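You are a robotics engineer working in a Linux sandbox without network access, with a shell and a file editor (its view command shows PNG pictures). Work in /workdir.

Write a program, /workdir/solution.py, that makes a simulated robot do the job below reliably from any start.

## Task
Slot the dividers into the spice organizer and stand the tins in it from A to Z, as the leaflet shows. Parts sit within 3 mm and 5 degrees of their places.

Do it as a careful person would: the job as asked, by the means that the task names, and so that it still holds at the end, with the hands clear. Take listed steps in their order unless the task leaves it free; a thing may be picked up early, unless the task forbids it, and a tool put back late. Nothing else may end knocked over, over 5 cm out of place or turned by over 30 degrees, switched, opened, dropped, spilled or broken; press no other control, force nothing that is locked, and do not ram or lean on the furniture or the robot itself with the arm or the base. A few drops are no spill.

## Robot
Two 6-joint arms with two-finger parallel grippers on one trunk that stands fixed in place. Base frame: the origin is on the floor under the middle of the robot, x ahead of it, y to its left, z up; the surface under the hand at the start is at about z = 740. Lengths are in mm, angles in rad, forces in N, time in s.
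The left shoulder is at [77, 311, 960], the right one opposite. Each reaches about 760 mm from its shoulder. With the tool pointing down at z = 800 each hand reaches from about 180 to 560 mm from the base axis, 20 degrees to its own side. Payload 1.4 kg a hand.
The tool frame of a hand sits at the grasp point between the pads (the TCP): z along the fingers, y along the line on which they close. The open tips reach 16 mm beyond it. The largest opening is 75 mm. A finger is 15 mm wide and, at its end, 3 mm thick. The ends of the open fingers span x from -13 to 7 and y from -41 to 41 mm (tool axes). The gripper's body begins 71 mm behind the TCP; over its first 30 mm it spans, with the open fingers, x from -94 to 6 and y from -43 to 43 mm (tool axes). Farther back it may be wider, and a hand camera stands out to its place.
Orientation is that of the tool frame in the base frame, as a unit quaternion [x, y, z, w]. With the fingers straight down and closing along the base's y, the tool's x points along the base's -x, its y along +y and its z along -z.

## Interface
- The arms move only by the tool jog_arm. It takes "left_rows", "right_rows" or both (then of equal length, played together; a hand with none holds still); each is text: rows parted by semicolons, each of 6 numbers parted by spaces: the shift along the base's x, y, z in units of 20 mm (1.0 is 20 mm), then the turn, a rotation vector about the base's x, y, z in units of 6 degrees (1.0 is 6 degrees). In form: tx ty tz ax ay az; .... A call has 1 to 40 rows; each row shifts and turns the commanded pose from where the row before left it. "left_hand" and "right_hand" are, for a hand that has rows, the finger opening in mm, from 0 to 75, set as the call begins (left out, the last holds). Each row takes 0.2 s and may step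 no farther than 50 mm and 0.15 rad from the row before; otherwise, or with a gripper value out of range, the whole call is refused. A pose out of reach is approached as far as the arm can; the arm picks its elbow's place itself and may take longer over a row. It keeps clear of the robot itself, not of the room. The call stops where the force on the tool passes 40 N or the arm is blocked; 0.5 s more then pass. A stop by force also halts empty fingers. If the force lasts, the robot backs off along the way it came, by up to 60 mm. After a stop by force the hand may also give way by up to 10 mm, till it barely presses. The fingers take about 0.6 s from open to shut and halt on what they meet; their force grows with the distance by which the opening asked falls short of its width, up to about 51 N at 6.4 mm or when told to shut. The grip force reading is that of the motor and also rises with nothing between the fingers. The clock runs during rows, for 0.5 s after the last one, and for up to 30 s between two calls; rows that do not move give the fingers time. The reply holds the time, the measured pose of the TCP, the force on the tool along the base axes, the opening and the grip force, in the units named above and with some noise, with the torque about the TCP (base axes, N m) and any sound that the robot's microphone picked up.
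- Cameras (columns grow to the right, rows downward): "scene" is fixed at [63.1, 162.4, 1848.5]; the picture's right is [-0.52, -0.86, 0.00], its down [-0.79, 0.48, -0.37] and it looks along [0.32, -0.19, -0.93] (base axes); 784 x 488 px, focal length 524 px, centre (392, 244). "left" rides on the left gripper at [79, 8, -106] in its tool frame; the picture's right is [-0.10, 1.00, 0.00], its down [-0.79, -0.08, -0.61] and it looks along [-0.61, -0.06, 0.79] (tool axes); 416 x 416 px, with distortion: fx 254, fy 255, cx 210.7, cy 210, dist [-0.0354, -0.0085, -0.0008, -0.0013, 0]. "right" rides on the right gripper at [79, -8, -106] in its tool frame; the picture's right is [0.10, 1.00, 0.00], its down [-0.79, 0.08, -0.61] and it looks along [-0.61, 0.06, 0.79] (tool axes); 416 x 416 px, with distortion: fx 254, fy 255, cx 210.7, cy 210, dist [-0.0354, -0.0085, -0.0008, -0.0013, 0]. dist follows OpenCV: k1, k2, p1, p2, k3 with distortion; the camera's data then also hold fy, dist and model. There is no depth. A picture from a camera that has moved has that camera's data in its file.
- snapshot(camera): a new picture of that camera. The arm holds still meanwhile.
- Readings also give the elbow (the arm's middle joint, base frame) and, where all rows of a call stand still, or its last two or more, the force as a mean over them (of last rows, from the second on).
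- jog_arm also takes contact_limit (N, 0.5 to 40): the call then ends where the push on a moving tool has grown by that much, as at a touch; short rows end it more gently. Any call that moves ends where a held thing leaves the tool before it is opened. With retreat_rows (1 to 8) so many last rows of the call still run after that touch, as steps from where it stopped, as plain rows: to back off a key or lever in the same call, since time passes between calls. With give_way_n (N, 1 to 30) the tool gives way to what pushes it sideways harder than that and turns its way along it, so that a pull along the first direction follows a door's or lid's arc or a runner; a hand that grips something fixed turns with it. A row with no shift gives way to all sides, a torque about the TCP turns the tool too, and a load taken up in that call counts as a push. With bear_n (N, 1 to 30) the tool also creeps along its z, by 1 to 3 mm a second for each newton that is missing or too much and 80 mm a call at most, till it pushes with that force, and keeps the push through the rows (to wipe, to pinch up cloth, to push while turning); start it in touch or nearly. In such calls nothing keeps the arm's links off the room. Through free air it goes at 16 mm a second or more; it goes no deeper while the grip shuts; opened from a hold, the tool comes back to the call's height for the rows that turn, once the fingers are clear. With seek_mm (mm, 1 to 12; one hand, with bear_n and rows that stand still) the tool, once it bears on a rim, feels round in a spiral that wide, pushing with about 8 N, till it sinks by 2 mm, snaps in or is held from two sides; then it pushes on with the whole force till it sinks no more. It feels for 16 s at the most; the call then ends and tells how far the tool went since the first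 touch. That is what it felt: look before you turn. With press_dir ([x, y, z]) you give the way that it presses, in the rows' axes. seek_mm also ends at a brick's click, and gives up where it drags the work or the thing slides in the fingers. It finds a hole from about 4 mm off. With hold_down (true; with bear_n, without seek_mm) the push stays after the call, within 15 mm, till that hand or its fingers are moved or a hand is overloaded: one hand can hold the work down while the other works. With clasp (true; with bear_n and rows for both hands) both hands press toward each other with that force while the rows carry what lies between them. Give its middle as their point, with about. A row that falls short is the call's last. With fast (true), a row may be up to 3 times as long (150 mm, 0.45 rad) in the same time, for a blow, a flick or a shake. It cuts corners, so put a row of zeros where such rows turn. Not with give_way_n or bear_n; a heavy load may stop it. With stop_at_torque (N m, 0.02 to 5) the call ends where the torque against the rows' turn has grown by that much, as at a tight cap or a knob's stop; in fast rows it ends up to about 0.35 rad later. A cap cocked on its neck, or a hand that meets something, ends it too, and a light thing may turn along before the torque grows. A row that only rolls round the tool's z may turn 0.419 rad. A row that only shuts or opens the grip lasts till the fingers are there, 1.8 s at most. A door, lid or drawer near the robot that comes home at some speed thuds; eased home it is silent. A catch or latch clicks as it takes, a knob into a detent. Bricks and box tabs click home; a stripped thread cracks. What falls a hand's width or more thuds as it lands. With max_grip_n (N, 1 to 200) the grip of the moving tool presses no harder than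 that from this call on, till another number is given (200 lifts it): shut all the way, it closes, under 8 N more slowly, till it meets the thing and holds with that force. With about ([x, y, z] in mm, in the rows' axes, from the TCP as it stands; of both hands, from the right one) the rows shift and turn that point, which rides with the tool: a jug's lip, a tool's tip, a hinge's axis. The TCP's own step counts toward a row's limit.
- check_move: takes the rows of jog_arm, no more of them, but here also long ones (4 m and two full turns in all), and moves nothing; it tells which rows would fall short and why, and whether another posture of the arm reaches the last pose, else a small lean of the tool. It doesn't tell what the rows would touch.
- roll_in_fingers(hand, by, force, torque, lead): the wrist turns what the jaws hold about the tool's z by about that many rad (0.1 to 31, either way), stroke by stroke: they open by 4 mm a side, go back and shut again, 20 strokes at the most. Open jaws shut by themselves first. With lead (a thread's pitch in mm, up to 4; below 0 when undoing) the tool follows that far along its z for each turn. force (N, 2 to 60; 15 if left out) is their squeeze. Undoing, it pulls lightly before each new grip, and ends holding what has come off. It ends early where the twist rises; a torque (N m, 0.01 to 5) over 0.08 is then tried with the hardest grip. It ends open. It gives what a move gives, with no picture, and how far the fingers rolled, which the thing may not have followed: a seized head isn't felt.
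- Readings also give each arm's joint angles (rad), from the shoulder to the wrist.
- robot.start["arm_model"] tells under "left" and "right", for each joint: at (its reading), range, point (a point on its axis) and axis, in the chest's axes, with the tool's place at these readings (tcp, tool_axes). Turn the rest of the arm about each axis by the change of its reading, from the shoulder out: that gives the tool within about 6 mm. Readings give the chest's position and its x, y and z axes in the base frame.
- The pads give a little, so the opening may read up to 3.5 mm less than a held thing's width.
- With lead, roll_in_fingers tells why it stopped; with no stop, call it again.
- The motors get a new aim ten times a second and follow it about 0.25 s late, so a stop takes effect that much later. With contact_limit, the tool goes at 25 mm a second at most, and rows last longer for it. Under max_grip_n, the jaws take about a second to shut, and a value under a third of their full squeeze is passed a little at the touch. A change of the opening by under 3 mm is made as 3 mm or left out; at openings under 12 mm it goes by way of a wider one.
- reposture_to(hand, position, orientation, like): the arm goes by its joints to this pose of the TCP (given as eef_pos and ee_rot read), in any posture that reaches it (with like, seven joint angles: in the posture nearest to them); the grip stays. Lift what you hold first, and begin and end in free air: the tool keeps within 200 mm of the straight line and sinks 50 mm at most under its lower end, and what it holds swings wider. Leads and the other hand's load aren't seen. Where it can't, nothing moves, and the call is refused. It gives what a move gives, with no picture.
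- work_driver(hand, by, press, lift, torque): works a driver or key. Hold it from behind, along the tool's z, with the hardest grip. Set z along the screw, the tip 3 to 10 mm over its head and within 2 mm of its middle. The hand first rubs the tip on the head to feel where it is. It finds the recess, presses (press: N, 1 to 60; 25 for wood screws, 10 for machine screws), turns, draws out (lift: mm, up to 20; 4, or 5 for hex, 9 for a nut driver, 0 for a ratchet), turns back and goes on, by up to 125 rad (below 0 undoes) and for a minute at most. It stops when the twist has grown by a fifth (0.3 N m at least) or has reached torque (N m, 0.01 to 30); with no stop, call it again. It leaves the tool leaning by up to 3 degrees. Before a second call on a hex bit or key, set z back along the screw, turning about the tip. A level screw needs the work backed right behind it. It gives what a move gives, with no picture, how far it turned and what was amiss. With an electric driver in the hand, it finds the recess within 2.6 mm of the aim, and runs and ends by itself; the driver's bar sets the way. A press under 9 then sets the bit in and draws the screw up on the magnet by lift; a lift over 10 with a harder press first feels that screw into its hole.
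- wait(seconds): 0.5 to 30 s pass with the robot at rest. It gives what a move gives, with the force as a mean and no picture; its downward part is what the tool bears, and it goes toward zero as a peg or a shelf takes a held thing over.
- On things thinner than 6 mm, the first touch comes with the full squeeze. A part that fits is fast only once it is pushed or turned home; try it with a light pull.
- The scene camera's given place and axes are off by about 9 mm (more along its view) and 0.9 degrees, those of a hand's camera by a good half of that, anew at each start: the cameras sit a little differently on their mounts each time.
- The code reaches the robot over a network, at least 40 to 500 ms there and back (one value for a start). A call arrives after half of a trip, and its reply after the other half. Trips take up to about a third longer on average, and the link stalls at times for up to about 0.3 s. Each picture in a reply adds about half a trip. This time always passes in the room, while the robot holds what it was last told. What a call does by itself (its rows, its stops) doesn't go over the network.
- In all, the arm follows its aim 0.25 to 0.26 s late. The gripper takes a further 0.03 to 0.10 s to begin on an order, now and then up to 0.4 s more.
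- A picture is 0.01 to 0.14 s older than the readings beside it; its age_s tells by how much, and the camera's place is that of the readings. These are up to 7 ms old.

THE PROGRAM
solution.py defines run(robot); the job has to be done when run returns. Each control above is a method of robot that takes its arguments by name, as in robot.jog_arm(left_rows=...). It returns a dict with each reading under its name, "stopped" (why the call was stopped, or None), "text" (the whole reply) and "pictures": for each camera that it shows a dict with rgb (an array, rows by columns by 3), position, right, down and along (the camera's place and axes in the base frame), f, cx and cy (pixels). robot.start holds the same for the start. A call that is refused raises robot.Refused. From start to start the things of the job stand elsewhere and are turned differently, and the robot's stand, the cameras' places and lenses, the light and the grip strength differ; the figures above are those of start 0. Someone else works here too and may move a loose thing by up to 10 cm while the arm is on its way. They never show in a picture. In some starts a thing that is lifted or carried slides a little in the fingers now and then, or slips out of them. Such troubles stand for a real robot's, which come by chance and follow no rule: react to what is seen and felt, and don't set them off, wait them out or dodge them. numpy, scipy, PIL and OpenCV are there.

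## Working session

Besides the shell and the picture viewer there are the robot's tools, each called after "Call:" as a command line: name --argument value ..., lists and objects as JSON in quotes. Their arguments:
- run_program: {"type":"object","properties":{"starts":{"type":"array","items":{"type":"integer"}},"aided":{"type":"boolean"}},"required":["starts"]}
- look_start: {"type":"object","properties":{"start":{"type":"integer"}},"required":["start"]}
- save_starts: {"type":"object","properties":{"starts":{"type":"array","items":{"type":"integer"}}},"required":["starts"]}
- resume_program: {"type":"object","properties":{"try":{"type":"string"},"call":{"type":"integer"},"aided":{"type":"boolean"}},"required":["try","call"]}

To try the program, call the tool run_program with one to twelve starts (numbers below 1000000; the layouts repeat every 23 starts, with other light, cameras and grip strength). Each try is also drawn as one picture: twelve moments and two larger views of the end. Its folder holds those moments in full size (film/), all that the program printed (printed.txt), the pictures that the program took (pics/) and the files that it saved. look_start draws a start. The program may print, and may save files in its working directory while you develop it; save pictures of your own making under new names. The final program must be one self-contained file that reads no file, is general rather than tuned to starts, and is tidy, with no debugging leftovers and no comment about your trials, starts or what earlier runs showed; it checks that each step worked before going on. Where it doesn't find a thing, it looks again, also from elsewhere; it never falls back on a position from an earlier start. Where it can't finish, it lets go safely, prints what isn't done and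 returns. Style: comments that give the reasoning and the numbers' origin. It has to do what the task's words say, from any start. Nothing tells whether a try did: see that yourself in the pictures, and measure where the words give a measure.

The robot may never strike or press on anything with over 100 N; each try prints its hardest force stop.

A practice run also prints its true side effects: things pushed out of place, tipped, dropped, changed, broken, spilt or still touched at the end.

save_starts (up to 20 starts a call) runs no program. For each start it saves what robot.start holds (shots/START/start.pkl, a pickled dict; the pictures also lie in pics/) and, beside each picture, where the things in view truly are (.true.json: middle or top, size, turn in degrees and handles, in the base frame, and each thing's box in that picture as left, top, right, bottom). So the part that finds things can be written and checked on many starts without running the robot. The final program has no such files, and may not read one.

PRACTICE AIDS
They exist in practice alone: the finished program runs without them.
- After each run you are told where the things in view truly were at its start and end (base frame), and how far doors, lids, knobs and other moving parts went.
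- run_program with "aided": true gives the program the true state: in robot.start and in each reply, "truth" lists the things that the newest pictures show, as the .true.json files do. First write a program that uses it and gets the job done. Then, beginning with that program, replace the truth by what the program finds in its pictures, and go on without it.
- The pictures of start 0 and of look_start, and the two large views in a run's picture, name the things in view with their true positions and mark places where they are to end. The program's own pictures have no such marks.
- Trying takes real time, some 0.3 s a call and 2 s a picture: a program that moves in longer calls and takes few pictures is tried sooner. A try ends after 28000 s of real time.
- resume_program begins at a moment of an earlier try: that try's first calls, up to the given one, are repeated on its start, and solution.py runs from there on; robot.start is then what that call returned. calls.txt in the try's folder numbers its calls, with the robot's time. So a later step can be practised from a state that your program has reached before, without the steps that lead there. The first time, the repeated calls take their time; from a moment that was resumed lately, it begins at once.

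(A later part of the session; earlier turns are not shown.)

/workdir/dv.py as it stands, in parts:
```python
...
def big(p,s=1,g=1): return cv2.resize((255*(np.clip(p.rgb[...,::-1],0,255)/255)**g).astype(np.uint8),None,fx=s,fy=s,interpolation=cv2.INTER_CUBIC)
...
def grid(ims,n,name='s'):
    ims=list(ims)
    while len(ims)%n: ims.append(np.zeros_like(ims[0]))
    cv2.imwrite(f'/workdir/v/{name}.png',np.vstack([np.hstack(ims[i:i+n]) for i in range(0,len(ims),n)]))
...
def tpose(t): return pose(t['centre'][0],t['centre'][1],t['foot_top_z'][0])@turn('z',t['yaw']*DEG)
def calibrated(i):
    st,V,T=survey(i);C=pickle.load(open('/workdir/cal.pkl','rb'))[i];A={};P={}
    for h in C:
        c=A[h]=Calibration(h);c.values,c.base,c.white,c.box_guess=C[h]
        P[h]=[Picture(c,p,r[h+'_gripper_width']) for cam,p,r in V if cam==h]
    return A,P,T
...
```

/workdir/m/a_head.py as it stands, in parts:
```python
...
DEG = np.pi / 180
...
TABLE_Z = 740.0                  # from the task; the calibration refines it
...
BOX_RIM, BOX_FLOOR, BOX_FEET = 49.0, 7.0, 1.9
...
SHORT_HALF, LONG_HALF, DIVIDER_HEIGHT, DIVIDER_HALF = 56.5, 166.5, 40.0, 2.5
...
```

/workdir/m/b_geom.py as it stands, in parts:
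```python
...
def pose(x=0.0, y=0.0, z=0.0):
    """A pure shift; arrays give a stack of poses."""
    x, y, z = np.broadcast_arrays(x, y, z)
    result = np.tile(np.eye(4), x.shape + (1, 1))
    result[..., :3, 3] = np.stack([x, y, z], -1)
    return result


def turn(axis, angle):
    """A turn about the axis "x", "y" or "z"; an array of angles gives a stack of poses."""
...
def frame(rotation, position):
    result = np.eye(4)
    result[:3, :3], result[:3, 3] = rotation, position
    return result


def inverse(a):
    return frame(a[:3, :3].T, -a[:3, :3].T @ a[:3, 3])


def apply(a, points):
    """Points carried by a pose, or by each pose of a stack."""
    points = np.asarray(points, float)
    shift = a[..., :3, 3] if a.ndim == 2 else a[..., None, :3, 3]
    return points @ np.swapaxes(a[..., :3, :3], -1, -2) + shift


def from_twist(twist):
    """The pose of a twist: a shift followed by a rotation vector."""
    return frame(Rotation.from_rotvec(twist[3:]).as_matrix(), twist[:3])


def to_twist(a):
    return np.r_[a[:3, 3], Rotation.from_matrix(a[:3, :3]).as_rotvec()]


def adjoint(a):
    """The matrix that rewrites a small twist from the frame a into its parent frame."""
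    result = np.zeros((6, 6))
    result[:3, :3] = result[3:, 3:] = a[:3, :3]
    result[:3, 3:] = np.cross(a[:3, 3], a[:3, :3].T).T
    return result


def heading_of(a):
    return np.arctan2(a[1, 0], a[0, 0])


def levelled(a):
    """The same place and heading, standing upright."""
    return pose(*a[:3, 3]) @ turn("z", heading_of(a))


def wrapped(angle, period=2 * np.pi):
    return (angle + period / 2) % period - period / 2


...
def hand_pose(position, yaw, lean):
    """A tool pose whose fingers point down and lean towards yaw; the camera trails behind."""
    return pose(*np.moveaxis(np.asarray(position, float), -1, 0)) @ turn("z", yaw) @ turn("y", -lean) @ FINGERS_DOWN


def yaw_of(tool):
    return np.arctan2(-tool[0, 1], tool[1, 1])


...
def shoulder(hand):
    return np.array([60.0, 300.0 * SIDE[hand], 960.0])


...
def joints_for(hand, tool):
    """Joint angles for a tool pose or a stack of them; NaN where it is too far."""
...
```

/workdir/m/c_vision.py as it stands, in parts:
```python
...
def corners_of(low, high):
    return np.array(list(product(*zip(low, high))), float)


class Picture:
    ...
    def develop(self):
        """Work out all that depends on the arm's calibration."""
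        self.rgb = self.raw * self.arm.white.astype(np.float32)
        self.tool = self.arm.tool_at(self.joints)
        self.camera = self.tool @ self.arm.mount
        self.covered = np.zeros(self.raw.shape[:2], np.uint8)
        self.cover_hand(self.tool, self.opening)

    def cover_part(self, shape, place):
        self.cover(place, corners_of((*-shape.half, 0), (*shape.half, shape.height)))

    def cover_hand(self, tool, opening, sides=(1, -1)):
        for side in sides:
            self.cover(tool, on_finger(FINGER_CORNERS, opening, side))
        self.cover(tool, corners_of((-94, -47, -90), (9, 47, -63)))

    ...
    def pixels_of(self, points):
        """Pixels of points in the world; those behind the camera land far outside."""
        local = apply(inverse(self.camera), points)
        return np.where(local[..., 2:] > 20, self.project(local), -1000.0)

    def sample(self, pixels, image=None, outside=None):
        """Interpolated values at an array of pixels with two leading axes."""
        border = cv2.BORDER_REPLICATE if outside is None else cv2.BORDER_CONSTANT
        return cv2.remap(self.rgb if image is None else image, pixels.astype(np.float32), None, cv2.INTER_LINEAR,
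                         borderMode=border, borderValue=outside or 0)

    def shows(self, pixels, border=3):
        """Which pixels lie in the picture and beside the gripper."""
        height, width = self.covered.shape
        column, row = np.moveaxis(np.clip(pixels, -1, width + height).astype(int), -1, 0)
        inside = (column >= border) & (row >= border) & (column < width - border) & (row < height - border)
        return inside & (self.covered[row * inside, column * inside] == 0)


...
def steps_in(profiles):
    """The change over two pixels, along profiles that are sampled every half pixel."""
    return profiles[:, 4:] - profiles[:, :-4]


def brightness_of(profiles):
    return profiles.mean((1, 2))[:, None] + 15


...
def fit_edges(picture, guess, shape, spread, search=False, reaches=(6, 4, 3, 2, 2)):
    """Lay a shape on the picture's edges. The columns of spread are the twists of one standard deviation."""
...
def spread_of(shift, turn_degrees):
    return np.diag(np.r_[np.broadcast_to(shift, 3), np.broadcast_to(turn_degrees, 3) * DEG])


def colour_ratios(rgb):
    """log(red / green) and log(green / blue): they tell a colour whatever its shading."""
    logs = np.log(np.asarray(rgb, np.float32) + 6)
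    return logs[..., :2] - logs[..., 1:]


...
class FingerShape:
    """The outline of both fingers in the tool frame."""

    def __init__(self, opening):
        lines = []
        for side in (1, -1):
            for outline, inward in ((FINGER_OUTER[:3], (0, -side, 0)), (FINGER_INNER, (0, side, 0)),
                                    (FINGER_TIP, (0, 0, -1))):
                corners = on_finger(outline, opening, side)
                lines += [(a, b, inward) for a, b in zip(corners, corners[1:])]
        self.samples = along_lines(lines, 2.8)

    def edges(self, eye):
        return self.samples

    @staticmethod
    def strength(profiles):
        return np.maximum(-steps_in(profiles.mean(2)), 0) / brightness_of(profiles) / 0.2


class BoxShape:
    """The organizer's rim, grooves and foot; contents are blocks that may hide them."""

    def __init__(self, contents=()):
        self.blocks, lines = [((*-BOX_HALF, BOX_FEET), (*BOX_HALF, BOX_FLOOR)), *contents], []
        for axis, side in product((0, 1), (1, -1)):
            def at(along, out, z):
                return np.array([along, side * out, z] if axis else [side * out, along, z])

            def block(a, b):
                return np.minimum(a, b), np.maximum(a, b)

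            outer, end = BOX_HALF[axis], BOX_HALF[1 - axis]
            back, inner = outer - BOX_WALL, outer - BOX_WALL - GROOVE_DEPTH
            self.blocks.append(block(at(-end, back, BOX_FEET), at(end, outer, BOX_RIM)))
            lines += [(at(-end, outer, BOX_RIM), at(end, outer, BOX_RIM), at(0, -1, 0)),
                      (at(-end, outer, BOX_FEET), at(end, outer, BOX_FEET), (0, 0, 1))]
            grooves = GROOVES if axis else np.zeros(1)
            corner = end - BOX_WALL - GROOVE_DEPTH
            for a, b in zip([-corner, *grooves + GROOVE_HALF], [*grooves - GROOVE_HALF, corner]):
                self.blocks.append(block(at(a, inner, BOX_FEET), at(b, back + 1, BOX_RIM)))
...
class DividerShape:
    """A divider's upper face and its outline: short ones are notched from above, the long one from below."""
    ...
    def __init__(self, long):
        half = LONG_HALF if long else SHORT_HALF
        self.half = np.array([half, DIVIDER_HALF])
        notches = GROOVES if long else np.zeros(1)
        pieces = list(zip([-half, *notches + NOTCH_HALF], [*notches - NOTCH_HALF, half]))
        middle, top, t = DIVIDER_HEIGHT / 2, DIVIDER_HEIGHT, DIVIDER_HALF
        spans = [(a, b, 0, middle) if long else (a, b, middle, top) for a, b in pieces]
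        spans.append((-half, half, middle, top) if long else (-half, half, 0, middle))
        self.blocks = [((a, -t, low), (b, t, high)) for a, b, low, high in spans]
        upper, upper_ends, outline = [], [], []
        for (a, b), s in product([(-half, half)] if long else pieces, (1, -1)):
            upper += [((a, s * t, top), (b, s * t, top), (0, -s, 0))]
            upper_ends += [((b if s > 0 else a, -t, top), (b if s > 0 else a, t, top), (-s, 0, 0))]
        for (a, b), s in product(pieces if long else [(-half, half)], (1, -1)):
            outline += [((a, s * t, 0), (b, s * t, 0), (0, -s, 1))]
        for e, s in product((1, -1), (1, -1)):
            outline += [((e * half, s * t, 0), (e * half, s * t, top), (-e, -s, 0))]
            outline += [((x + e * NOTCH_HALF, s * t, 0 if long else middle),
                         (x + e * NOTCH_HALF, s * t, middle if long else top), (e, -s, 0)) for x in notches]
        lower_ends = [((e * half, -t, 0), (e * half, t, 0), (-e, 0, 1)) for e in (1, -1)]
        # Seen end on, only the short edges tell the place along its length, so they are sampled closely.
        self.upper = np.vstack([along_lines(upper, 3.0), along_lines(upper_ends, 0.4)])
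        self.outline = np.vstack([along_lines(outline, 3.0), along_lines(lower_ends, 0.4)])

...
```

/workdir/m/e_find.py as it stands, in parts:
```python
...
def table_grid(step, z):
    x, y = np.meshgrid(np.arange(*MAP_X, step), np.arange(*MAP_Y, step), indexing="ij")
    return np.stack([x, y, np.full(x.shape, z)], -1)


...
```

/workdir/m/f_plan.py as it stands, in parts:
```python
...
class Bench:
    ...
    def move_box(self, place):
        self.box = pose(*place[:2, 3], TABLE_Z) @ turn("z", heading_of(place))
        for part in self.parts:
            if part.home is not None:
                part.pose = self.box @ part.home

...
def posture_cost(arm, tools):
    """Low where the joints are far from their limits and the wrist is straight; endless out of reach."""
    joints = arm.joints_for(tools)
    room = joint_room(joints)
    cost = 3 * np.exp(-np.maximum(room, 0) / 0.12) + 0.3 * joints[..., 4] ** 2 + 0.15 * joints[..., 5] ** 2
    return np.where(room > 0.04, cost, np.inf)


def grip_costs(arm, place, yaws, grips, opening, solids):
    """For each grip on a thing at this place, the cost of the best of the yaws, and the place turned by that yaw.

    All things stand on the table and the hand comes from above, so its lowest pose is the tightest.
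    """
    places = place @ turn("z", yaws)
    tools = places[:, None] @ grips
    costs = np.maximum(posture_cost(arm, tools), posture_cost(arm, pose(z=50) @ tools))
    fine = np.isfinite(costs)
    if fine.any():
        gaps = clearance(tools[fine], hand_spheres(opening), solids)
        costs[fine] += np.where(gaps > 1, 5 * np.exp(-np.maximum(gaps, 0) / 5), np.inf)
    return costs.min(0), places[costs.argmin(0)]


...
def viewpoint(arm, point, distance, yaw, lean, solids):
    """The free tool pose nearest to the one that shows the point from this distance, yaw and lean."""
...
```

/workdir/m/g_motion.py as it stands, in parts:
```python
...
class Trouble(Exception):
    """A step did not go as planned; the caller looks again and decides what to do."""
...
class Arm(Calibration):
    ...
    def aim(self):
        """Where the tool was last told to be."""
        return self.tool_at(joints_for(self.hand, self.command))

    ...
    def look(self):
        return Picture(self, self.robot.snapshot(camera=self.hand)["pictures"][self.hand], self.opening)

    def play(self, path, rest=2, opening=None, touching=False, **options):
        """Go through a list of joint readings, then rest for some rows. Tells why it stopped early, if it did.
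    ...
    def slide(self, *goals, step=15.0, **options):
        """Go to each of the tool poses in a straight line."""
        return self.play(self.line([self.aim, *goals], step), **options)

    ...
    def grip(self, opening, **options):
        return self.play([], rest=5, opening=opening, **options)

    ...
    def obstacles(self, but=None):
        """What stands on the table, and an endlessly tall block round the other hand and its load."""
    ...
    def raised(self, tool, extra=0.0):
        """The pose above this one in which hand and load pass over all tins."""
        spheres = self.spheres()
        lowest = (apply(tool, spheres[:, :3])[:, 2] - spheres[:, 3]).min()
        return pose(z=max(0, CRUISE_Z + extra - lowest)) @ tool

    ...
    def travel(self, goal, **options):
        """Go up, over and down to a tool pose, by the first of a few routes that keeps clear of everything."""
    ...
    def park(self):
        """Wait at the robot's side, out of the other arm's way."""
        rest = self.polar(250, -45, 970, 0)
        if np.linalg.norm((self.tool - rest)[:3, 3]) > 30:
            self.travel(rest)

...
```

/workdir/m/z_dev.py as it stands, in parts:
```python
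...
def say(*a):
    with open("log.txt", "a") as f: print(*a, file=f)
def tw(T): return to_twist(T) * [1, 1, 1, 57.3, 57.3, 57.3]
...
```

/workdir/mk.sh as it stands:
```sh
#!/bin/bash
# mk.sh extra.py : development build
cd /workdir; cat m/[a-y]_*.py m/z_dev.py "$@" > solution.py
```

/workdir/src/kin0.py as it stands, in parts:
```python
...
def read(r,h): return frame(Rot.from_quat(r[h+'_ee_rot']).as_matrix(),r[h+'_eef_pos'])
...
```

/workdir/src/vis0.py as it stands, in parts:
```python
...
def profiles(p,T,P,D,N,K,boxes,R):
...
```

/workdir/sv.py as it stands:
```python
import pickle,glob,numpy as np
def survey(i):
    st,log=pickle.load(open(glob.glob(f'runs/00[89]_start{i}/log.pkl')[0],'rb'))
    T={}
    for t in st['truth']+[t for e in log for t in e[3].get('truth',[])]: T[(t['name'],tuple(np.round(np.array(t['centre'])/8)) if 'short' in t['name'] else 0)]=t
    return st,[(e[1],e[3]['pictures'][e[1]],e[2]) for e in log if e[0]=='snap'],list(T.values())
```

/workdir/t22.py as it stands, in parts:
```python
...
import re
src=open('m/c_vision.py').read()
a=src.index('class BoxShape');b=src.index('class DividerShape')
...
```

View /workdir/v/s.png

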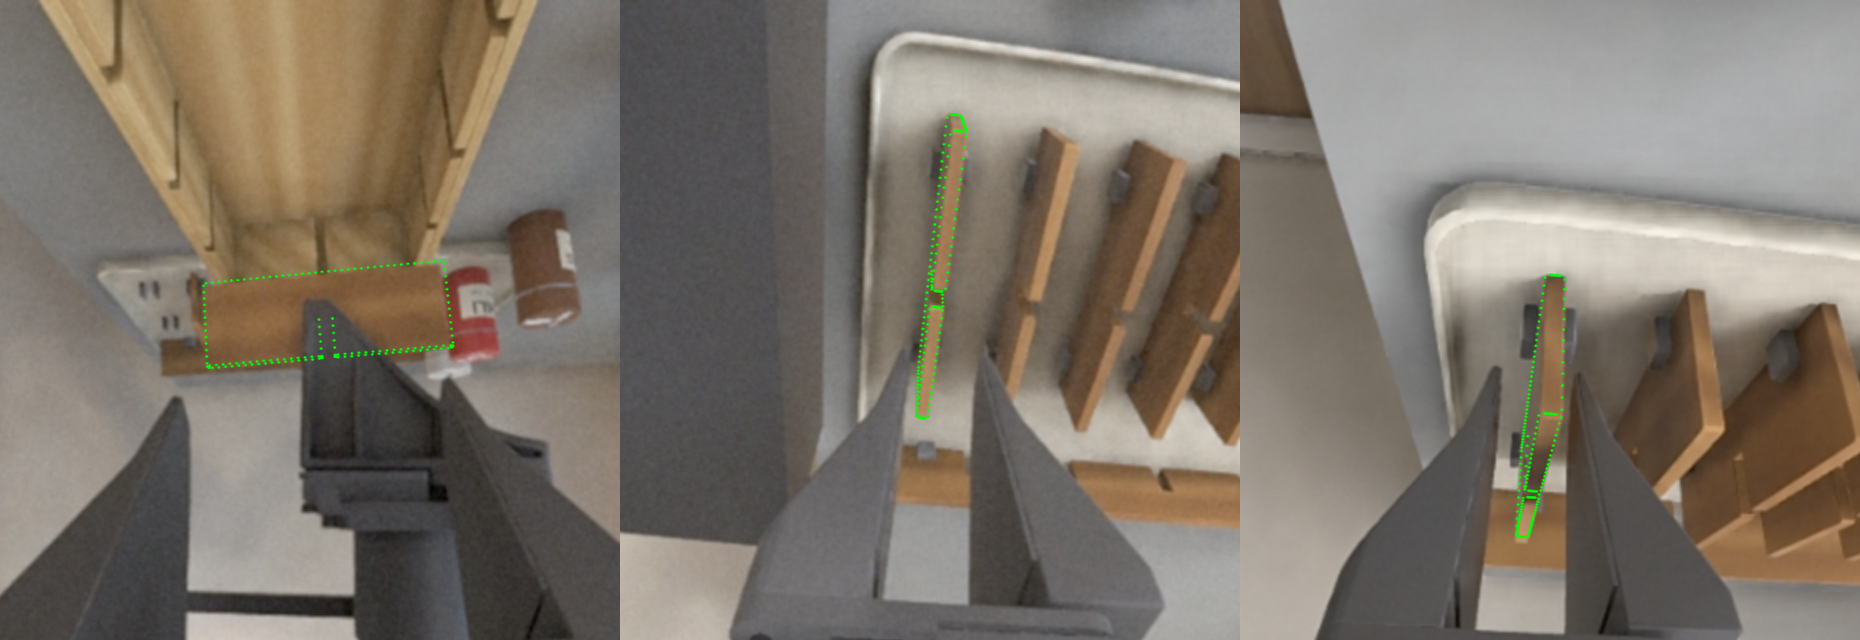

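```bash
cd /workdir && cat > t24.py <<'E'
from dv import *
# cache calibrated surveys
D={}
for i in range(23,46):
    A,P,T=calibrated(i);D[i]=T
rng=np.random.default_rng(0)
stats={}
ang=np.arange(0,6.28,.5)
core=np.array([[r*np.cos(a),r*np.sin(a),z] for r in (6,13) for a in ang for z in range(8,70,8)])
dcore=np.array([[x,0,z] for x in np.arange(-45,46,6) if abs(x)>7 for z in range(8,36,4)])
crops={}
for i in range(23,46):
    A,P,T=calibrated(i)
    for h in P:
        for p in P[h]:
            g=table_grid(12,TABLE_Z)[12:55,15:105];px=p.pixels_of(g);c=p.sample(px)[p.shows(px)]
            c=c[np.linalg.norm(colour_ratios(c),axis=1)<.08];tab=np.median(c.mean(1)) if len(c)>30 else np.nan
            for t in T:
                if 'organ' in t['name']: pts=np.array([[x,y,7] for x in range(-150,150,10) for y in range(-40,41,10)])
                else: pts=core if 'tin' in t['name'] else dcore
                Q=tpose(t);d=np.linalg.norm(Q[:3,3]-p.camera[:3,3])
                px=p.pixels_of(apply(Q,pts))[None]
                if p.shows(px).mean()<.95 or d>520: continue
                c=p.sample(px)[0];m=np.median(c,0)
                stats.setdefault(t['name'],[]).append([*np.median(colour_ratios(c),0),np.log(np.median(c.mean(1))/tab),i,m.mean()])
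                if 'tin' in t['name']:
                    u=px[0].mean(0);M=np.array([[1,0,-u[0]*1],[0,1,-u[1]]])*(d/260);M[:,2]+=45
                    crops.setdefault(t['name'],[]).append(cv2.warpAffine(big(p),M,(90,90)))
for n,v in sorted(stats.items()):
    v=np.array(v);print(f'{n:16s}',len(v),*[np.nanpercentile(v[:,k],[2,16,50,84,98]) for k in range(3)])
ims=[]
for n,v in sorted(crops.items()): ims+=[v[k] for k in np.linspace(0,len(v)-1,20).astype(int)]
grid(ims,20)
E
python t24.py
```

```text
anise tin        64 [-0.41 -0.32 -0.25 -0.19 -0.12] [-0.46 -0.42 -0.36 -0.3  -0.21] [-0.84 -0.63 -0.36 -0.12  0.13]
basil tin        64 [-0.45 -0.42 -0.36 -0.27 -0.18] [0.22 0.38 0.47 0.54 0.6 ] [-1.   -0.77 -0.49 -0.23  0.  ]
chili tin        44 [0.67 0.76 0.81 0.97 1.03] [0.05 0.06 0.09 0.12 0.16] [-0.83 -0.6  -0.36 -0.17 -0.04]
dill tin         66 [-0.66 -0.58 -0.51 -0.41 -0.01] [-0.02 -0.    0.02  0.04  0.09] [-0.66 -0.54 -0.24 -0.09  0.19]
fennel tin       54 [0.01 0.03 0.04 0.07 0.1 ] [-0.01  0.04  0.05  0.09  0.14] [-0.11  0.02  0.16  0.39  0.52]
ginger tin       53 [0.06 0.14 0.16 0.18 0.21] [0.15 0.92 1.04 1.14 1.18] [-0.58 -0.42 -0.21  0.05  0.22]
long divider     43 [0.28 0.32 0.34 0.37 0.39] [0.28 0.36 0.4  0.47 0.53] [-0.59 -0.44 -0.34 -0.19 -0.12]
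mace tin         55 [0.34 0.37 0.41 0.44 0.46] [-0.18 -0.16 -0.15 -0.11 -0.07] [-0.48 -0.37 -0.1   0.08  0.22]
nutmeg tin       49 [0.23 0.26 0.3  0.34 0.37] [0.14 0.16 0.22 0.27 0.3 ] [-0.86 -0.73 -0.53 -0.43 -0.29]
oregano tin      62 [-0.04 -0.01 -0.01  0.01  0.05] [-0.06 -0.04 -0.01  0.01  0.06] [-0.6  -0.47 -0.26 -0.01  0.13]
pepper tin       36 [-0.02  0.    0.02  0.04  0.06] [-0.03 -0.02  0.03  0.06  0.1 ] [-1.33 -1.19 -0.98 -0.67 -0.37]
short divider    217 [0.28 0.32 0.36 0.39 0.44] [0.29 0.37 0.43 0.49 0.56] [-1.3  -1.16 -0.96 -0.72 -0.26]
spice organizer  30 [0.22 0.23 0.24 0.25 0.27] [0.39 0.42 0.44 0.46 0.48] [-0.25 -0.17 -0.03  0.04  0.14]
sumac tin        6 [0.21 0.24 0.25 0.26 0.29] [-0.44 -0.44 -0.41 -0.36 -0.32] [-0.57 -0.5  -0.33 -0.16 -0.13]
turmeric tin     2 [0.48 0.49 0.51 0.52 0.53] [0.4  0.41 0.44 0.48 0.49] [-0.48 -0.45 -0.38 -0.31 -0.28]
```

View /workdir/v/s.png

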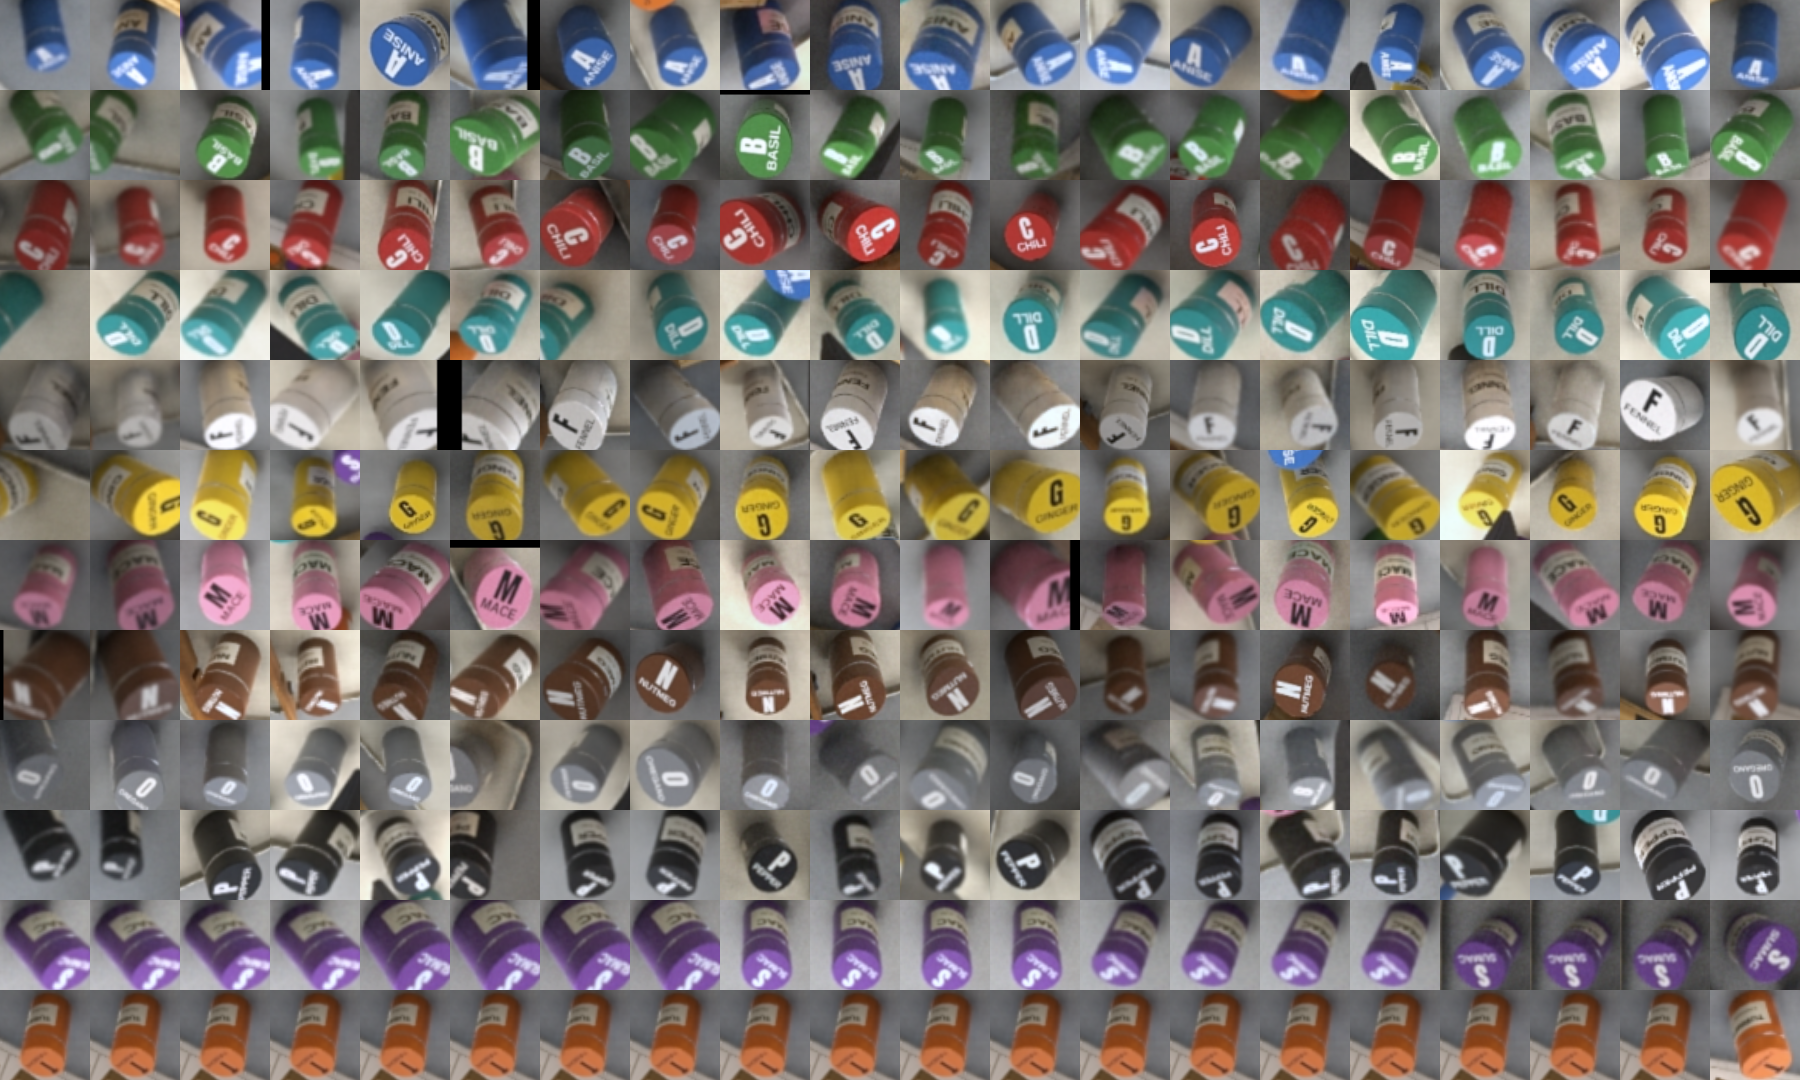

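```bash
cd /workdir && python - <<'E'
s=open('m/c_vision.py').read()
a=s.index('''    @staticmethod
    def strength(profiles):
        """The dividers' wood has more red''')
s=s[:a]+'''    @staticmethod
    def strength(profiles):
        """The dividers' wood has more red for its green than the tray, the fingers or the organizer.
        Between its own faces, and before other dividers, only the brightness changes."""
        redder = np.maximum(steps_in(profiles[..., 0] - 1.3 * profiles[..., 1]), 0) / 0.12
        return (redder + np.abs(steps_in(profiles.mean(2))) / 0.4) / brightness_of(profiles)

    @staticmethod
    def likeness(rgb):
        """Red wood: the first colour ratio is 0.36 and the second 0.43; the organizer has 0.24 and 0.44 or more."""
        first, second = np.moveaxis(colour_ratios(rgb), -1, 0)
        return np.clip((first - 0.4 * second - 0.08) / 0.06, 0, 1) * np.clip((second - 0.6 * first) / 0.08, 0, 1)


class HeldDividerShape:
    """What the hand's own camera sees of a held divider: the part before the fingers, and its ends between them."""
    strength = staticmethod(DividerShape.strength)

    def __init__(self, shape, grip_x):
        self.shape, self.grip_x = shape, grip_x

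    def edges(self, eye):
        samples = self.shape.edges(eye)
        return samples[samples[:, 0, 0] > self.grip_x + 12]
'''
s=s.replace("the part before the fingers, and its ends between them.","the part on its side of the fingers.")
s=s.replace('''        upper, upper_ends, outline = [], [], []
''','''        self.core = np.array([(x, 0, z) for a, b in pieces for x in np.arange(a + 5, b - 4, 5) for z in (15, 25, 35)])
        upper, upper_ends, outline = [], [], []
''')
open('m/c_vision.py','w').write(s)

s=open('m/f_plan.py').read()
s=s.replace('''def grip_costs(arm, place, yaws, grips, opening, solids):
    """For each grip on a thing at this place, the cost of the best of the yaws, and the place turned by that yaw.

    All things stand on the table and the hand comes from above, so its lowest pose is the tightest.
    """
    places = place @ turn("z", yaws)
    tools = places[:, None] @ grips
    costs = np.maximum(posture_cost(arm, tools), posture_cost(arm, pose(z=50) @ tools))
''','''def grip_costs(arm, place, yaws, grips, opening, solids, moves=()):
    """For each grip on a thing at this place, the cost of the best of the yaws, and the place turned by that yaw.

    The arm has to reach the thing there, above it, and after each of the moves in the thing's frame.
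    All things stand on the table and the hand comes from above, so its lowest pose is the tightest.
    """
    places = place @ turn("z", yaws)
    tools = places[:, None] @ grips
    costs = np.max([posture_cost(arm, places[:, None] @ move @ grips) for move in (pose(), pose(z=60), *moves)], 0)
''')
open('m/f_plan.py','w').write(s)
E
cat > m/h_take.py <<'E'


# ---------------------------------------------------------------- taking a part and letting it go

PAD = np.array([-3.0, 0.0, 6.0])         # the middle of a finger's pad in the tool frame


def grip_at(x, z, lean):
    """The tool's pose in a part's frame that puts the pads' middle at this point, with the camera on the +x side."""
    return hand_pose([x, 0, z], np.pi, lean * DEG) @ pose(*-PAD)


def locate(picture, guess, shape, spread, search=True):
    """The pose near the guess at which the shape lies on the picture's edges, and the fit."""
    fit = fit_edges(picture, inverse(picture.camera) @ guess, shape, spread, search)
    say('   fit', type(shape).__name__, picture.index, round(fit.share, 2), round(fit.support), tw(inverse(guess) @ picture.camera @ fit.pose))
    return picture.camera @ fit.pose, fit


def filled(picture, place, shape):
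    """The share of the shape's inside that has its colour."""
    pixels = picture.pixels_of(apply(place, shape.core))[None]
    shown = picture.shows(pixels)
    return shape.likeness(picture.sample(pixels))[shown].sum() / (shown.sum() + 1)


def box_shape(bench):
    """The organizer with what sits in it."""
    contents = []
    for part in bench.parts:
        if part.home is not None:
            corners = apply(part.home, corners_of((*-part.shape.half, 0), (*part.shape.half, part.shape.height)))
            contents.append((corners.min(0), corners.max(0)))
    return BoxShape(contents)


def locate_box(picture, bench, shift=3.0):
    """The organizer's pose as this picture has it, small tilts included: they make up for the arm's errors."""
    box, fit = locate(picture, bench.box, box_shape(bench), spread_of((shift, shift, 2), (0.5, 0.5, shift / 4)))
    if fit.share < 0.2 or fit.support < 30:
        raise Trouble("the organizer is not where it was")
    return box


def look_past_load(arm):
    """A picture in which what the hand holds is left out."""
    picture = arm.look()
    picture.cover_part(arm.part.shape, picture.tool @ arm.held)
    return picture


def take(arm, part, grip, opening):
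    """Grasp a standing part and lift it. Its pose has to be turned so that the grip fits it."""
    arm.travel(arm.raised(pose(z=45) @ part.pose @ grip), opening=opening)
    for spread, search in ((spread_of((5, 4, 2), (0.4, 0.4, 2)), True), (spread_of(2, (0.4, 0.4, 1)), False)):
        picture = arm.look()
        found, fit = locate(picture, part.pose, part.shape, spread, search)
        say('   filled', filled(picture, found, part.shape))
        if fit.share < 0.25 or filled(picture, found, part.shape) < 0.4:
            raise Trouble(f"{part.name} is not where it was")
        part.pose = levelled(found)
        if search:
            arm.slide(pose(z=35) @ part.pose @ grip, rest=0)
            arm.slide(part.pose @ grip, step=8, rest=3)
    # The jaws centre the part and turn it square; the rest stays as it was seen.
    seen = to_twist(inverse(part.pose) @ arm.tool @ inverse(grip))
    say('  at grasp', seen * [1, 1, 1, 57.3, 57.3, 57.3])
    arm.grip(0)
    if abs(arm.opening - 2 * part.shape.half[1] + 1) > 3:
        arm.grip(opening)
        raise Trouble(f"the fingers missed {part.name}")
    arm.part, arm.held = part, inverse(from_twist(seen * [1, 0, 1, 0, 1, 0]) @ grip)
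    arm.slide(pose(z=14) @ arm.aim, step=3, rest=0, touching=True)
    arm.slide(arm.raised(arm.aim))
    say('  lifted', arm.opening, arm.force)


def let_go(arm, opening):
    """Take the push off, open, and rise out of the way."""
    arm.slide(arm.tool, step=3, rest=0)
    arm.grip(opening)
    arm.part = arm.held = None
    arm.slide(arm.raised(arm.aim), step=12)
E
cat > m/i_divider.py <<'E'
E
rm m/h_divider.py
cat > m/i_divider.py <<'E'


# ---------------------------------------------------------------- slotting the dividers in

SLOT_DEPTH = BOX_RIM - BOX_FLOOR


def threading(half):
    """The stops of a divider on its way into the grooves: those for the first end, and those for the second.

    The grooves leave 0.3 mm of play, less than the arm can aim. But it gives way by 1 to 3 mm for each
    newton, so each end is pressed on the wall and wiped over its groove, at a slant so that one edge
    catches. A stop gives the first end's lower corner (x from the groove's back, y from its middle, z
    from the rim), then the divider's yaw, tilt and roll in degrees. A corner inside the wood means a push.
    """
    wide = 1 + (half - SHORT_HALF) / 220         # the farther from the wrist, the more an end lags
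    degree = 2 * half * DEG                      # how far one degree moves the second end
    first = [(-2.2, -3 * wide, 3, 4, 3.5, 7),                # hover beside the groove,
             (-2.2, -3 * wide, -2.5, 4, 3.5, 7),             # land on the rim
             (-2.2, 7 * wide, -3, 6, 4, 7),                  # and wipe across.
             (1, 7 * wide, -4, 6, 4.2, 3),                   # If it has slipped off inwards, bear on the wall
             (1, -8 * wide, -4, 5.5, 4.2, 3),                # and wipe back.
             (3, -1, -4, 2.5, 4.2, 3),
             (4, 0, -4, 4 * wide / degree, 8 / degree, 3)]   # At the groove's back, the second end is over its lips.
    second = [first[-1],
              (4, 0, -5, 4 * wide / degree, (3 - wide) / degree, 5),
              (4, 0, -5, -8 * wide / degree, (3 - wide) / degree, 5),
              (2, 0, -6, -2 / degree, 0, 1),
              (0.5, 0, -8, 0, 0, 0)]
    return np.array(first, float), np.array(second, float)


def over_slot(half, stop):
    """A divider's pose in its slot's frame at one of those stops."""
    (x, y, z), (yaw, tilt, roll) = stop[:3], stop[3:] * DEG
    return pose(half + x, y, SLOT_DEPTH + z) @ turn("z", yaw) @ turn("y", tilt) @ turn("x", -roll) @ pose(-half)


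def wipe(arm, slot, stops):
    """Lead the held divider through the stops, its ends moving by 1.5 mm a row at most."""
    half, rows = arm.part.shape.half[0], []
    for a, b in zip(stops, stops[1:]):
        way = max(np.abs(b - a).max(), np.abs(b - a)[3:5].max() * half * DEG)
        rows += list(np.linspace(a, b, int(way / 1.5) + 2)[1:])
    stopped = arm.play([arm.joints_for(slot @ over_slot(half, row) @ inverse(arm.held)) for row in rows],
                       rest=0, touching=True)
    return not stopped


def watch(arm, box, doubt):
    """The held divider's pose as the other hand sees it from the side, against the organizer at the given pose."""
    side, shape, tool = arm.other.look(), arm.part.shape, arm.tool
    side.cover_part(shape, tool @ arm.held)
    side.cover_hand(tool, arm.opening)
    across = locate_box(side, arm.bench) @ inverse(box)
    side.develop()
    side.cover_hand(across @ tool, arm.opening, sides=[np.sign(apply(inverse(tool), side.camera[:3, 3])[1])])
    spread = adjoint(pose(*apply(inverse(arm.held), PAD))) @ spread_of((doubt, 0.2, doubt), (0.1, doubt * 40 / shape.half[0], 0.05))
    found, fit = locate(side, across @ tool @ arm.held, shape, spread)
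    say('   filled', filled(side, found, shape))
    return inverse(across) @ found


def gauge(arm, doubt):
    """Measure how the divider sits in the fingers, and return the organizer's pose.

    The hand's own camera looks along the divider and tells only where it is sideways. The other hand's
    camera looks at its face and tells the rest. Both see the organizer, which ties them together.
    """
    own = look_past_load(arm)
    box = locate_box(own, arm.bench)
    arm.bench.move_box(box)
    arm.held = inverse(arm.tool) @ watch(arm, box, doubt)
    own.covered[:] = 0
    shape = HeldDividerShape(arm.part.shape, apply(inverse(arm.held), PAD)[0])
    found, _ = locate(own, own.tool @ arm.held, shape, spread_of((0.1, 0.4, 0.1), (0.3, 0.05, 0.3)), search=False)
    arm.held = inverse(own.tool) @ found
    return box


def corners_in(arm, box, home):
    """Where the lower corners of both ends are: from the first groove's back, and from the rim."""
    half = arm.part.shape.half[0]
    ends = np.array([[half, 0, 0], [-half, 0, 0]])
    seen = apply(inverse(box @ home) @ watch(arm, box, 2), ends) - ends - [0, 0, SLOT_DEPTH]
    say('  ends', seen.ravel().round(1), 'F', (box @ home)[:3, :3].T @ arm.force)
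    return seen


def push_home(arm, slot):
    """Slide the threaded divider down to the floor, rocking it a little where it binds."""
    for depth in (18, 30, SLOT_DEPTH + 5):
        for rocking in range(3):
            level = slot @ pose(z=SLOT_DEPTH - depth)
            rocks = [pose(x, y) @ turn("x", y * DEG) for x, y in ((2, 2), (-2, 2), (-2, -2), (2, -2))] * (rocking > 0)
            arm.slide(*[level @ rock @ inverse(arm.held) for rock in (*rocks, pose())], step=3, touching=True)
            height = (inverse(slot) @ arm.tool @ arm.held)[2, 3]
            say('  depth', depth, rocking, round(height, 1), arm.force)
            if height < max(SLOT_DEPTH - depth + 4, 1.5):
                break
        else:
            return False
    return True


def thread(arm, home):
    """One attempt to get both ends into their grooves and the divider down on the floor."""
    half = arm.part.shape.half[0]
    first, second = threading(half)
    arm.slide(gauge(arm, 3) @ home @ pose(z=4) @ over_slot(half, first[0]) @ inverse(arm.held), step=5)
    box = gauge(arm, 1)
    slot = box @ home
    arm.slide(slot @ over_slot(half, first[0]) @ inverse(arm.held), step=2, rest=0, touching=True)
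    if wipe(arm, slot, first):
        x, _, z = corners_in(arm, box, home)[0]
        if x > -2 and z < -2 and wipe(arm, slot, second) and corners_in(arm, box, home)[:, 2].max() < -3:
            if push_home(arm, slot):
                return True
    arm.slide(arm.tool, pose(z=12) @ arm.tool, slot @ pose(z=SLOT_DEPTH + 18) @ inverse(arm.held), step=4)
    return False


def divider_grip(arm, part, home):
    """The best grip, with the part's pose and its place in the organizer each turned to fit it."""
    bench, half = arm.bench, part.shape.half[0]
    # A short divider is best held by its middle. The long one is held between two of the short ones.
    offsets = (0, 15, 28) if half == SHORT_HALF else (-22, -27, -32, 23, 28, 33)
    offsets, leans = np.array(list(product(offsets, range(0, 46, 5)))).T
    grips = np.array([grip_at(x, 25, lean) for x, lean in zip(offsets, leans)])
    ends, solids = np.array([0, np.pi]), bench.solids(but=[part])
    moves = [over_slot(half, stop) for stops in threading(half) for stop in stops]
    taking, starts = grip_costs(arm, part.pose, ends, grips, 20, solids)
    placing, goals = grip_costs(arm, bench.box @ home, ends, grips, 14, solids, moves)
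    costs = taking + placing + np.abs(offsets) / 10 + ((leans - 10) / 25) ** 2
    best = costs.argmin()
    say('PLAN', part.name, offsets[best], leans[best], costs[best])
    if not np.isfinite(costs[best]):
        raise Trouble(f"there is no room to grip {part.name}")
    return grips[best], starts[best], inverse(bench.box) @ goals[best]


def post_watcher(arm, slot):
    """Bring the other hand to where its camera looks at the held divider's face."""
    watcher, middle = arm.other, slot[:3, 3] + [0, 0, SLOT_DEPTH + 5]
    outward = np.arctan2(*(middle - shoulder(watcher.hand))[1::-1])
    facing = outward + wrapped(heading_of(slot) + np.pi / 2 - outward, np.pi)
    tool = viewpoint(watcher, middle, 270 + 0.3 * arm.part.shape.half[0], facing, 25 * DEG, watcher.obstacles())
    if tool is None:
        raise Trouble("the other hand cannot get a view of the divider")
    say('watch', round(yaw_of(tool) / DEG), round(facing / DEG), round(np.arccos(-tool[2, 2]) / DEG), round(np.linalg.norm((tool @ arm.other.mount)[:3, 3] - middle)))
    watcher.travel(tool, opening=75)


def slot_in(arm, part, home):
    bench = arm.bench
    grip, part.pose, home = divider_grip(arm, part, home)
    take(arm, part, grip, 20)
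    arm.travel(bench.box @ home @ pose(z=SLOT_DEPTH + 18) @ inverse(arm.held))
    post_watcher(arm, bench.box @ home)
    for attempt in range(6):
        ok = thread(arm, home)
        say('RESULT', part.name, attempt, ok)
        if ok:
            break
    else:
        raise Trouble(f"{part.name} does not go in")
    let_go(arm, 14)
    part.home = home
    bench.move_box(bench.box)
E
python - <<'E'
s=open('/workdir/x4.py').read()
s+='''    arms['left'].park()
    slot_in(arms['right'],[p for p in bench.parts if 'long' in p.name][0],pose(z=BOX_FLOOR))
    arms['left'].park();arms['right'].park()
'''
open('/workdir/x4.py','w').write(s)
E
./mk.sh x4.py
```

```text
(no output)
```

Call:
run_program --starts '[0,14,10]' --aided true

```text
start 0: the program ran to its end; ended at 522 s after 258 calls; force stops 0; side effects: spices long is still touched; picture: runs/023_start0/film.png
truly, at the start (base frame, mm): spice organizer middle [408.0, -143.0, 764.0], turned 99.0 degrees; short divider middle [307.0, -440.0, 764.0], turned -90.0 degrees; short divider middle [343.0, -440.0, 764.0], turned -90.0 degrees; short divider middle [379.0, -440.0, 764.0], turned -90.0 degrees; short divider middle [415.0, -440.0, 764.0], turned -90.0 degrees; short divider middle [451.0, -440.0, 764.0], turned -90.0 degrees; long divider middle [449.0, -548.0, 764.0], turned 0.0 degrees; anise tin middle [682.0, 105.0, 775.0], turned 100.0 degrees; basil tin middle [567.0, 232.0, 779.0], turned -173.0 degrees; chili tin middle [563.0, -414.0, 779.0], turned 144.0 degrees; dill tin middle [417.0, 188.0, 779.0], turned 39.0 degrees; fennel tin middle [564.0, -478.0, 779.0], turned -171.0 degrees; ginger tin middle [312.0, 164.0, 779.0], turned -142.0 degrees; mace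 tin middle [572.0, -181.0, 775.0], turned -56.0 degrees; nutmeg tin middle [584.0, -336.0, 775.0], turned 97.0 degrees; oregano tin middle [566.0, 397.0, 775.0], turned 159.0 degrees
truly, at the end (base frame, mm): spice organizer middle [408.0, -143.0, 764.0], turned 99.0 degrees; short divider middle [392.0, -34.0, 769.0], turned 8.0 degrees; short divider middle [400.0, -88.0, 769.0], turned 9.0 degrees; short divider middle [409.0, -142.0, 769.0], turned 8.0 degrees; short divider middle [417.0, -197.0, 769.0], turned 8.0 degrees; short divider middle [424.0, -251.0, 769.0], turned 8.0 degrees; long divider middle [406.0, -144.0, 839.0], turned 97.0 degrees; anise tin middle [682.0, 105.0, 775.0], turned 100.0 degrees; basil tin middle [567.0, 232.0, 779.0], turned -173.0 degrees; chili tin middle [563.0, -414.0, 779.0], turned 144.0 degrees; dill tin middle [417.0, 188.0, 779.0], turned 39.0 degrees; fennel tin middle [564.0, -478.0, 779.0], turned -171.0 degrees; ginger tin middle [312.0, 164.0, 779.0], turned -142.0 degrees; mace tin middle [572.0, -181.0, 775.0], turned -56.0 degrees; nutmeg tin middle [584.0, -336.0, 775.0], turned 97.0 degrees; oregano tin middle [566.0, 397.0, 775.0], turned 159.0 degrees

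start 14: the program ran to its end; ended at 108 s after 47 calls; force stops 0; side effects: none; picture: runs/023_start14/film.png
truly, at the start (base frame, mm): spice organizer middle [510.0, -19.0, 764.0], turned -91.0 degrees; short divider middle [353.0, -329.0, 764.0], turned -90.0 degrees; short divider middle [389.0, -329.0, 764.0], turned -90.0 degrees; short divider middle [425.0, -329.0, 764.0], turned -90.0 degrees; short divider middle [461.0, -329.0, 764.0], turned -90.0 degrees; short divider middle [497.0, -329.0, 764.0], turned -90.0 degrees; long divider middle [495.0, -437.0, 764.0], turned 0.0 degrees; anise tin middle [440.0, 226.0, 779.0], turned 20.0 degrees; basil tin middle [350.0, -35.0, 775.0], turned 82.0 degrees; chili tin middle [363.0, -108.0, 775.0], turned -123.0 degrees; dill tin middle [466.0, 334.0, 779.0], turned 29.0 degrees; fennel tin middle [811.0, -310.0, 775.0], turned 85.0 degrees; ginger tin middle [355.0, 111.0, 775.0], turned -129.0 degrees; mace tin middle [665.0, 33.0, 775.0], turned 177.0 degrees; nutmeg tin middle [397.0, -183.0, 775.0], turned -155.0 degrees; oregano tin middle [545.0, 363.0, 779.0], turned -153.0 degrees
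truly, at the end (base frame, mm): spice organizer middle [510.0, -19.0, 764.0], turned -91.0 degrees; short divider middle [353.0, -329.0, 764.0], turned -90.0 degrees; short divider middle [389.0, -329.0, 764.0], turned -90.0 degrees; short divider middle [425.0, -329.0, 764.0], turned -90.0 degrees; short divider middle [461.0, -329.0, 764.0], turned -90.0 degrees; short divider middle [497.0, -329.0, 764.0], turned -90.0 degrees; long divider middle [495.0, -437.0, 764.0], turned 0.0 degrees; anise tin middle [440.0, 226.0, 779.0], turned 20.0 degrees; basil tin middle [350.0, -35.0, 775.0], turned 82.0 degrees; chili tin middle [363.0, -108.0, 775.0], turned -123.0 degrees; dill tin middle [466.0, 334.0, 779.0], turned 29.0 degrees; fennel tin middle [811.0, -310.0, 775.0], turned 85.0 degrees; ginger tin middle [355.0, 111.0, 775.0], turned -129.0 degrees; mace tin middle [665.0, 33.0, 775.0], turned 177.0 degrees; nutmeg tin middle [397.0, -183.0, 775.0], turned -155.0 degrees; oregano tin middle [545.0, 363.0, 779.0], turned -153.0 degrees

start 10: the program ran to its end; ended at 226 s after 115 calls; force stops 0; side effects: spices short0 is still touched; picture: runs/023_start10/film.png
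truly, at the start (base frame, mm): spice organizer middle [366.0, -116.0, 764.0], turned -141.0 degrees; short divider middle [204.0, -375.0, 764.0], turned -89.0 degrees; short divider middle [240.0, -375.0, 764.0], turned -89.0 degrees; short divider middle [276.0, -374.0, 764.0], turned -89.0 degrees; short divider middle [312.0, -373.0, 764.0], turned -89.0 degrees; short divider middle [348.0, -373.0, 764.0], turned -89.0 degrees; long divider middle [348.0, -481.0, 764.0], turned 1.0 degrees; anise tin middle [488.0, 84.0, 775.0], turned -107.0 degrees; basil tin middle [333.0, 374.0, 775.0], turned -56.0 degrees; chili tin middle [561.0, -601.0, 775.0], turned -144.0 degrees; dill tin middle [378.0, 272.0, 779.0], turned -81.0 degrees; fennel tin middle [486.0, -435.0, 779.0], turned -25.0 degrees; ginger tin middle [246.0, 83.0, 775.0], turned 115.0 degrees; mace tin middle [399.0, 84.0, 775.0], turned -60.0 degrees; nutmeg tin middle [420.0, -358.0, 779.0], turned -60.0 degrees; pepper tin middle [290.0, 237.0, 779.0], turned 16.0 degrees
truly, at the end (base frame, mm): spice organizer middle [365.0, -116.0, 764.0], turned -141.0 degrees; short divider middle [443.0, -51.0, 829.0], turned -50.0 degrees; short divider middle [240.0, -375.0, 764.0], turned -89.0 degrees; short divider middle [276.0, -374.0, 764.0], turned -89.0 degrees; short divider middle [312.0, -373.0, 764.0], turned -89.0 degrees; short divider middle [348.0, -373.0, 764.0], turned -89.0 degrees; long divider middle [348.0, -481.0, 764.0], turned 1.0 degrees; anise tin middle [488.0, 84.0, 775.0], turned -107.0 degrees; basil tin middle [333.0, 374.0, 775.0], turned -56.0 degrees; chili tin middle [561.0, -601.0, 775.0], turned -144.0 degrees; dill tin middle [378.0, 272.0, 779.0], turned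 -81.0 degrees; fennel tin middle [486.0, -435.0, 779.0], turned -25.0 degrees; ginger tin middle [246.0, 83.0, 775.0], turned 115.0 degrees; mace tin middle [399.0, 84.0, 775.0], turned -60.0 degrees; nutmeg tin middle [420.0, -358.0, 779.0], turned -60.0 degrees; oregano tin middle [279.0, 447.0, 775.0], turned -115.0 degrees
```

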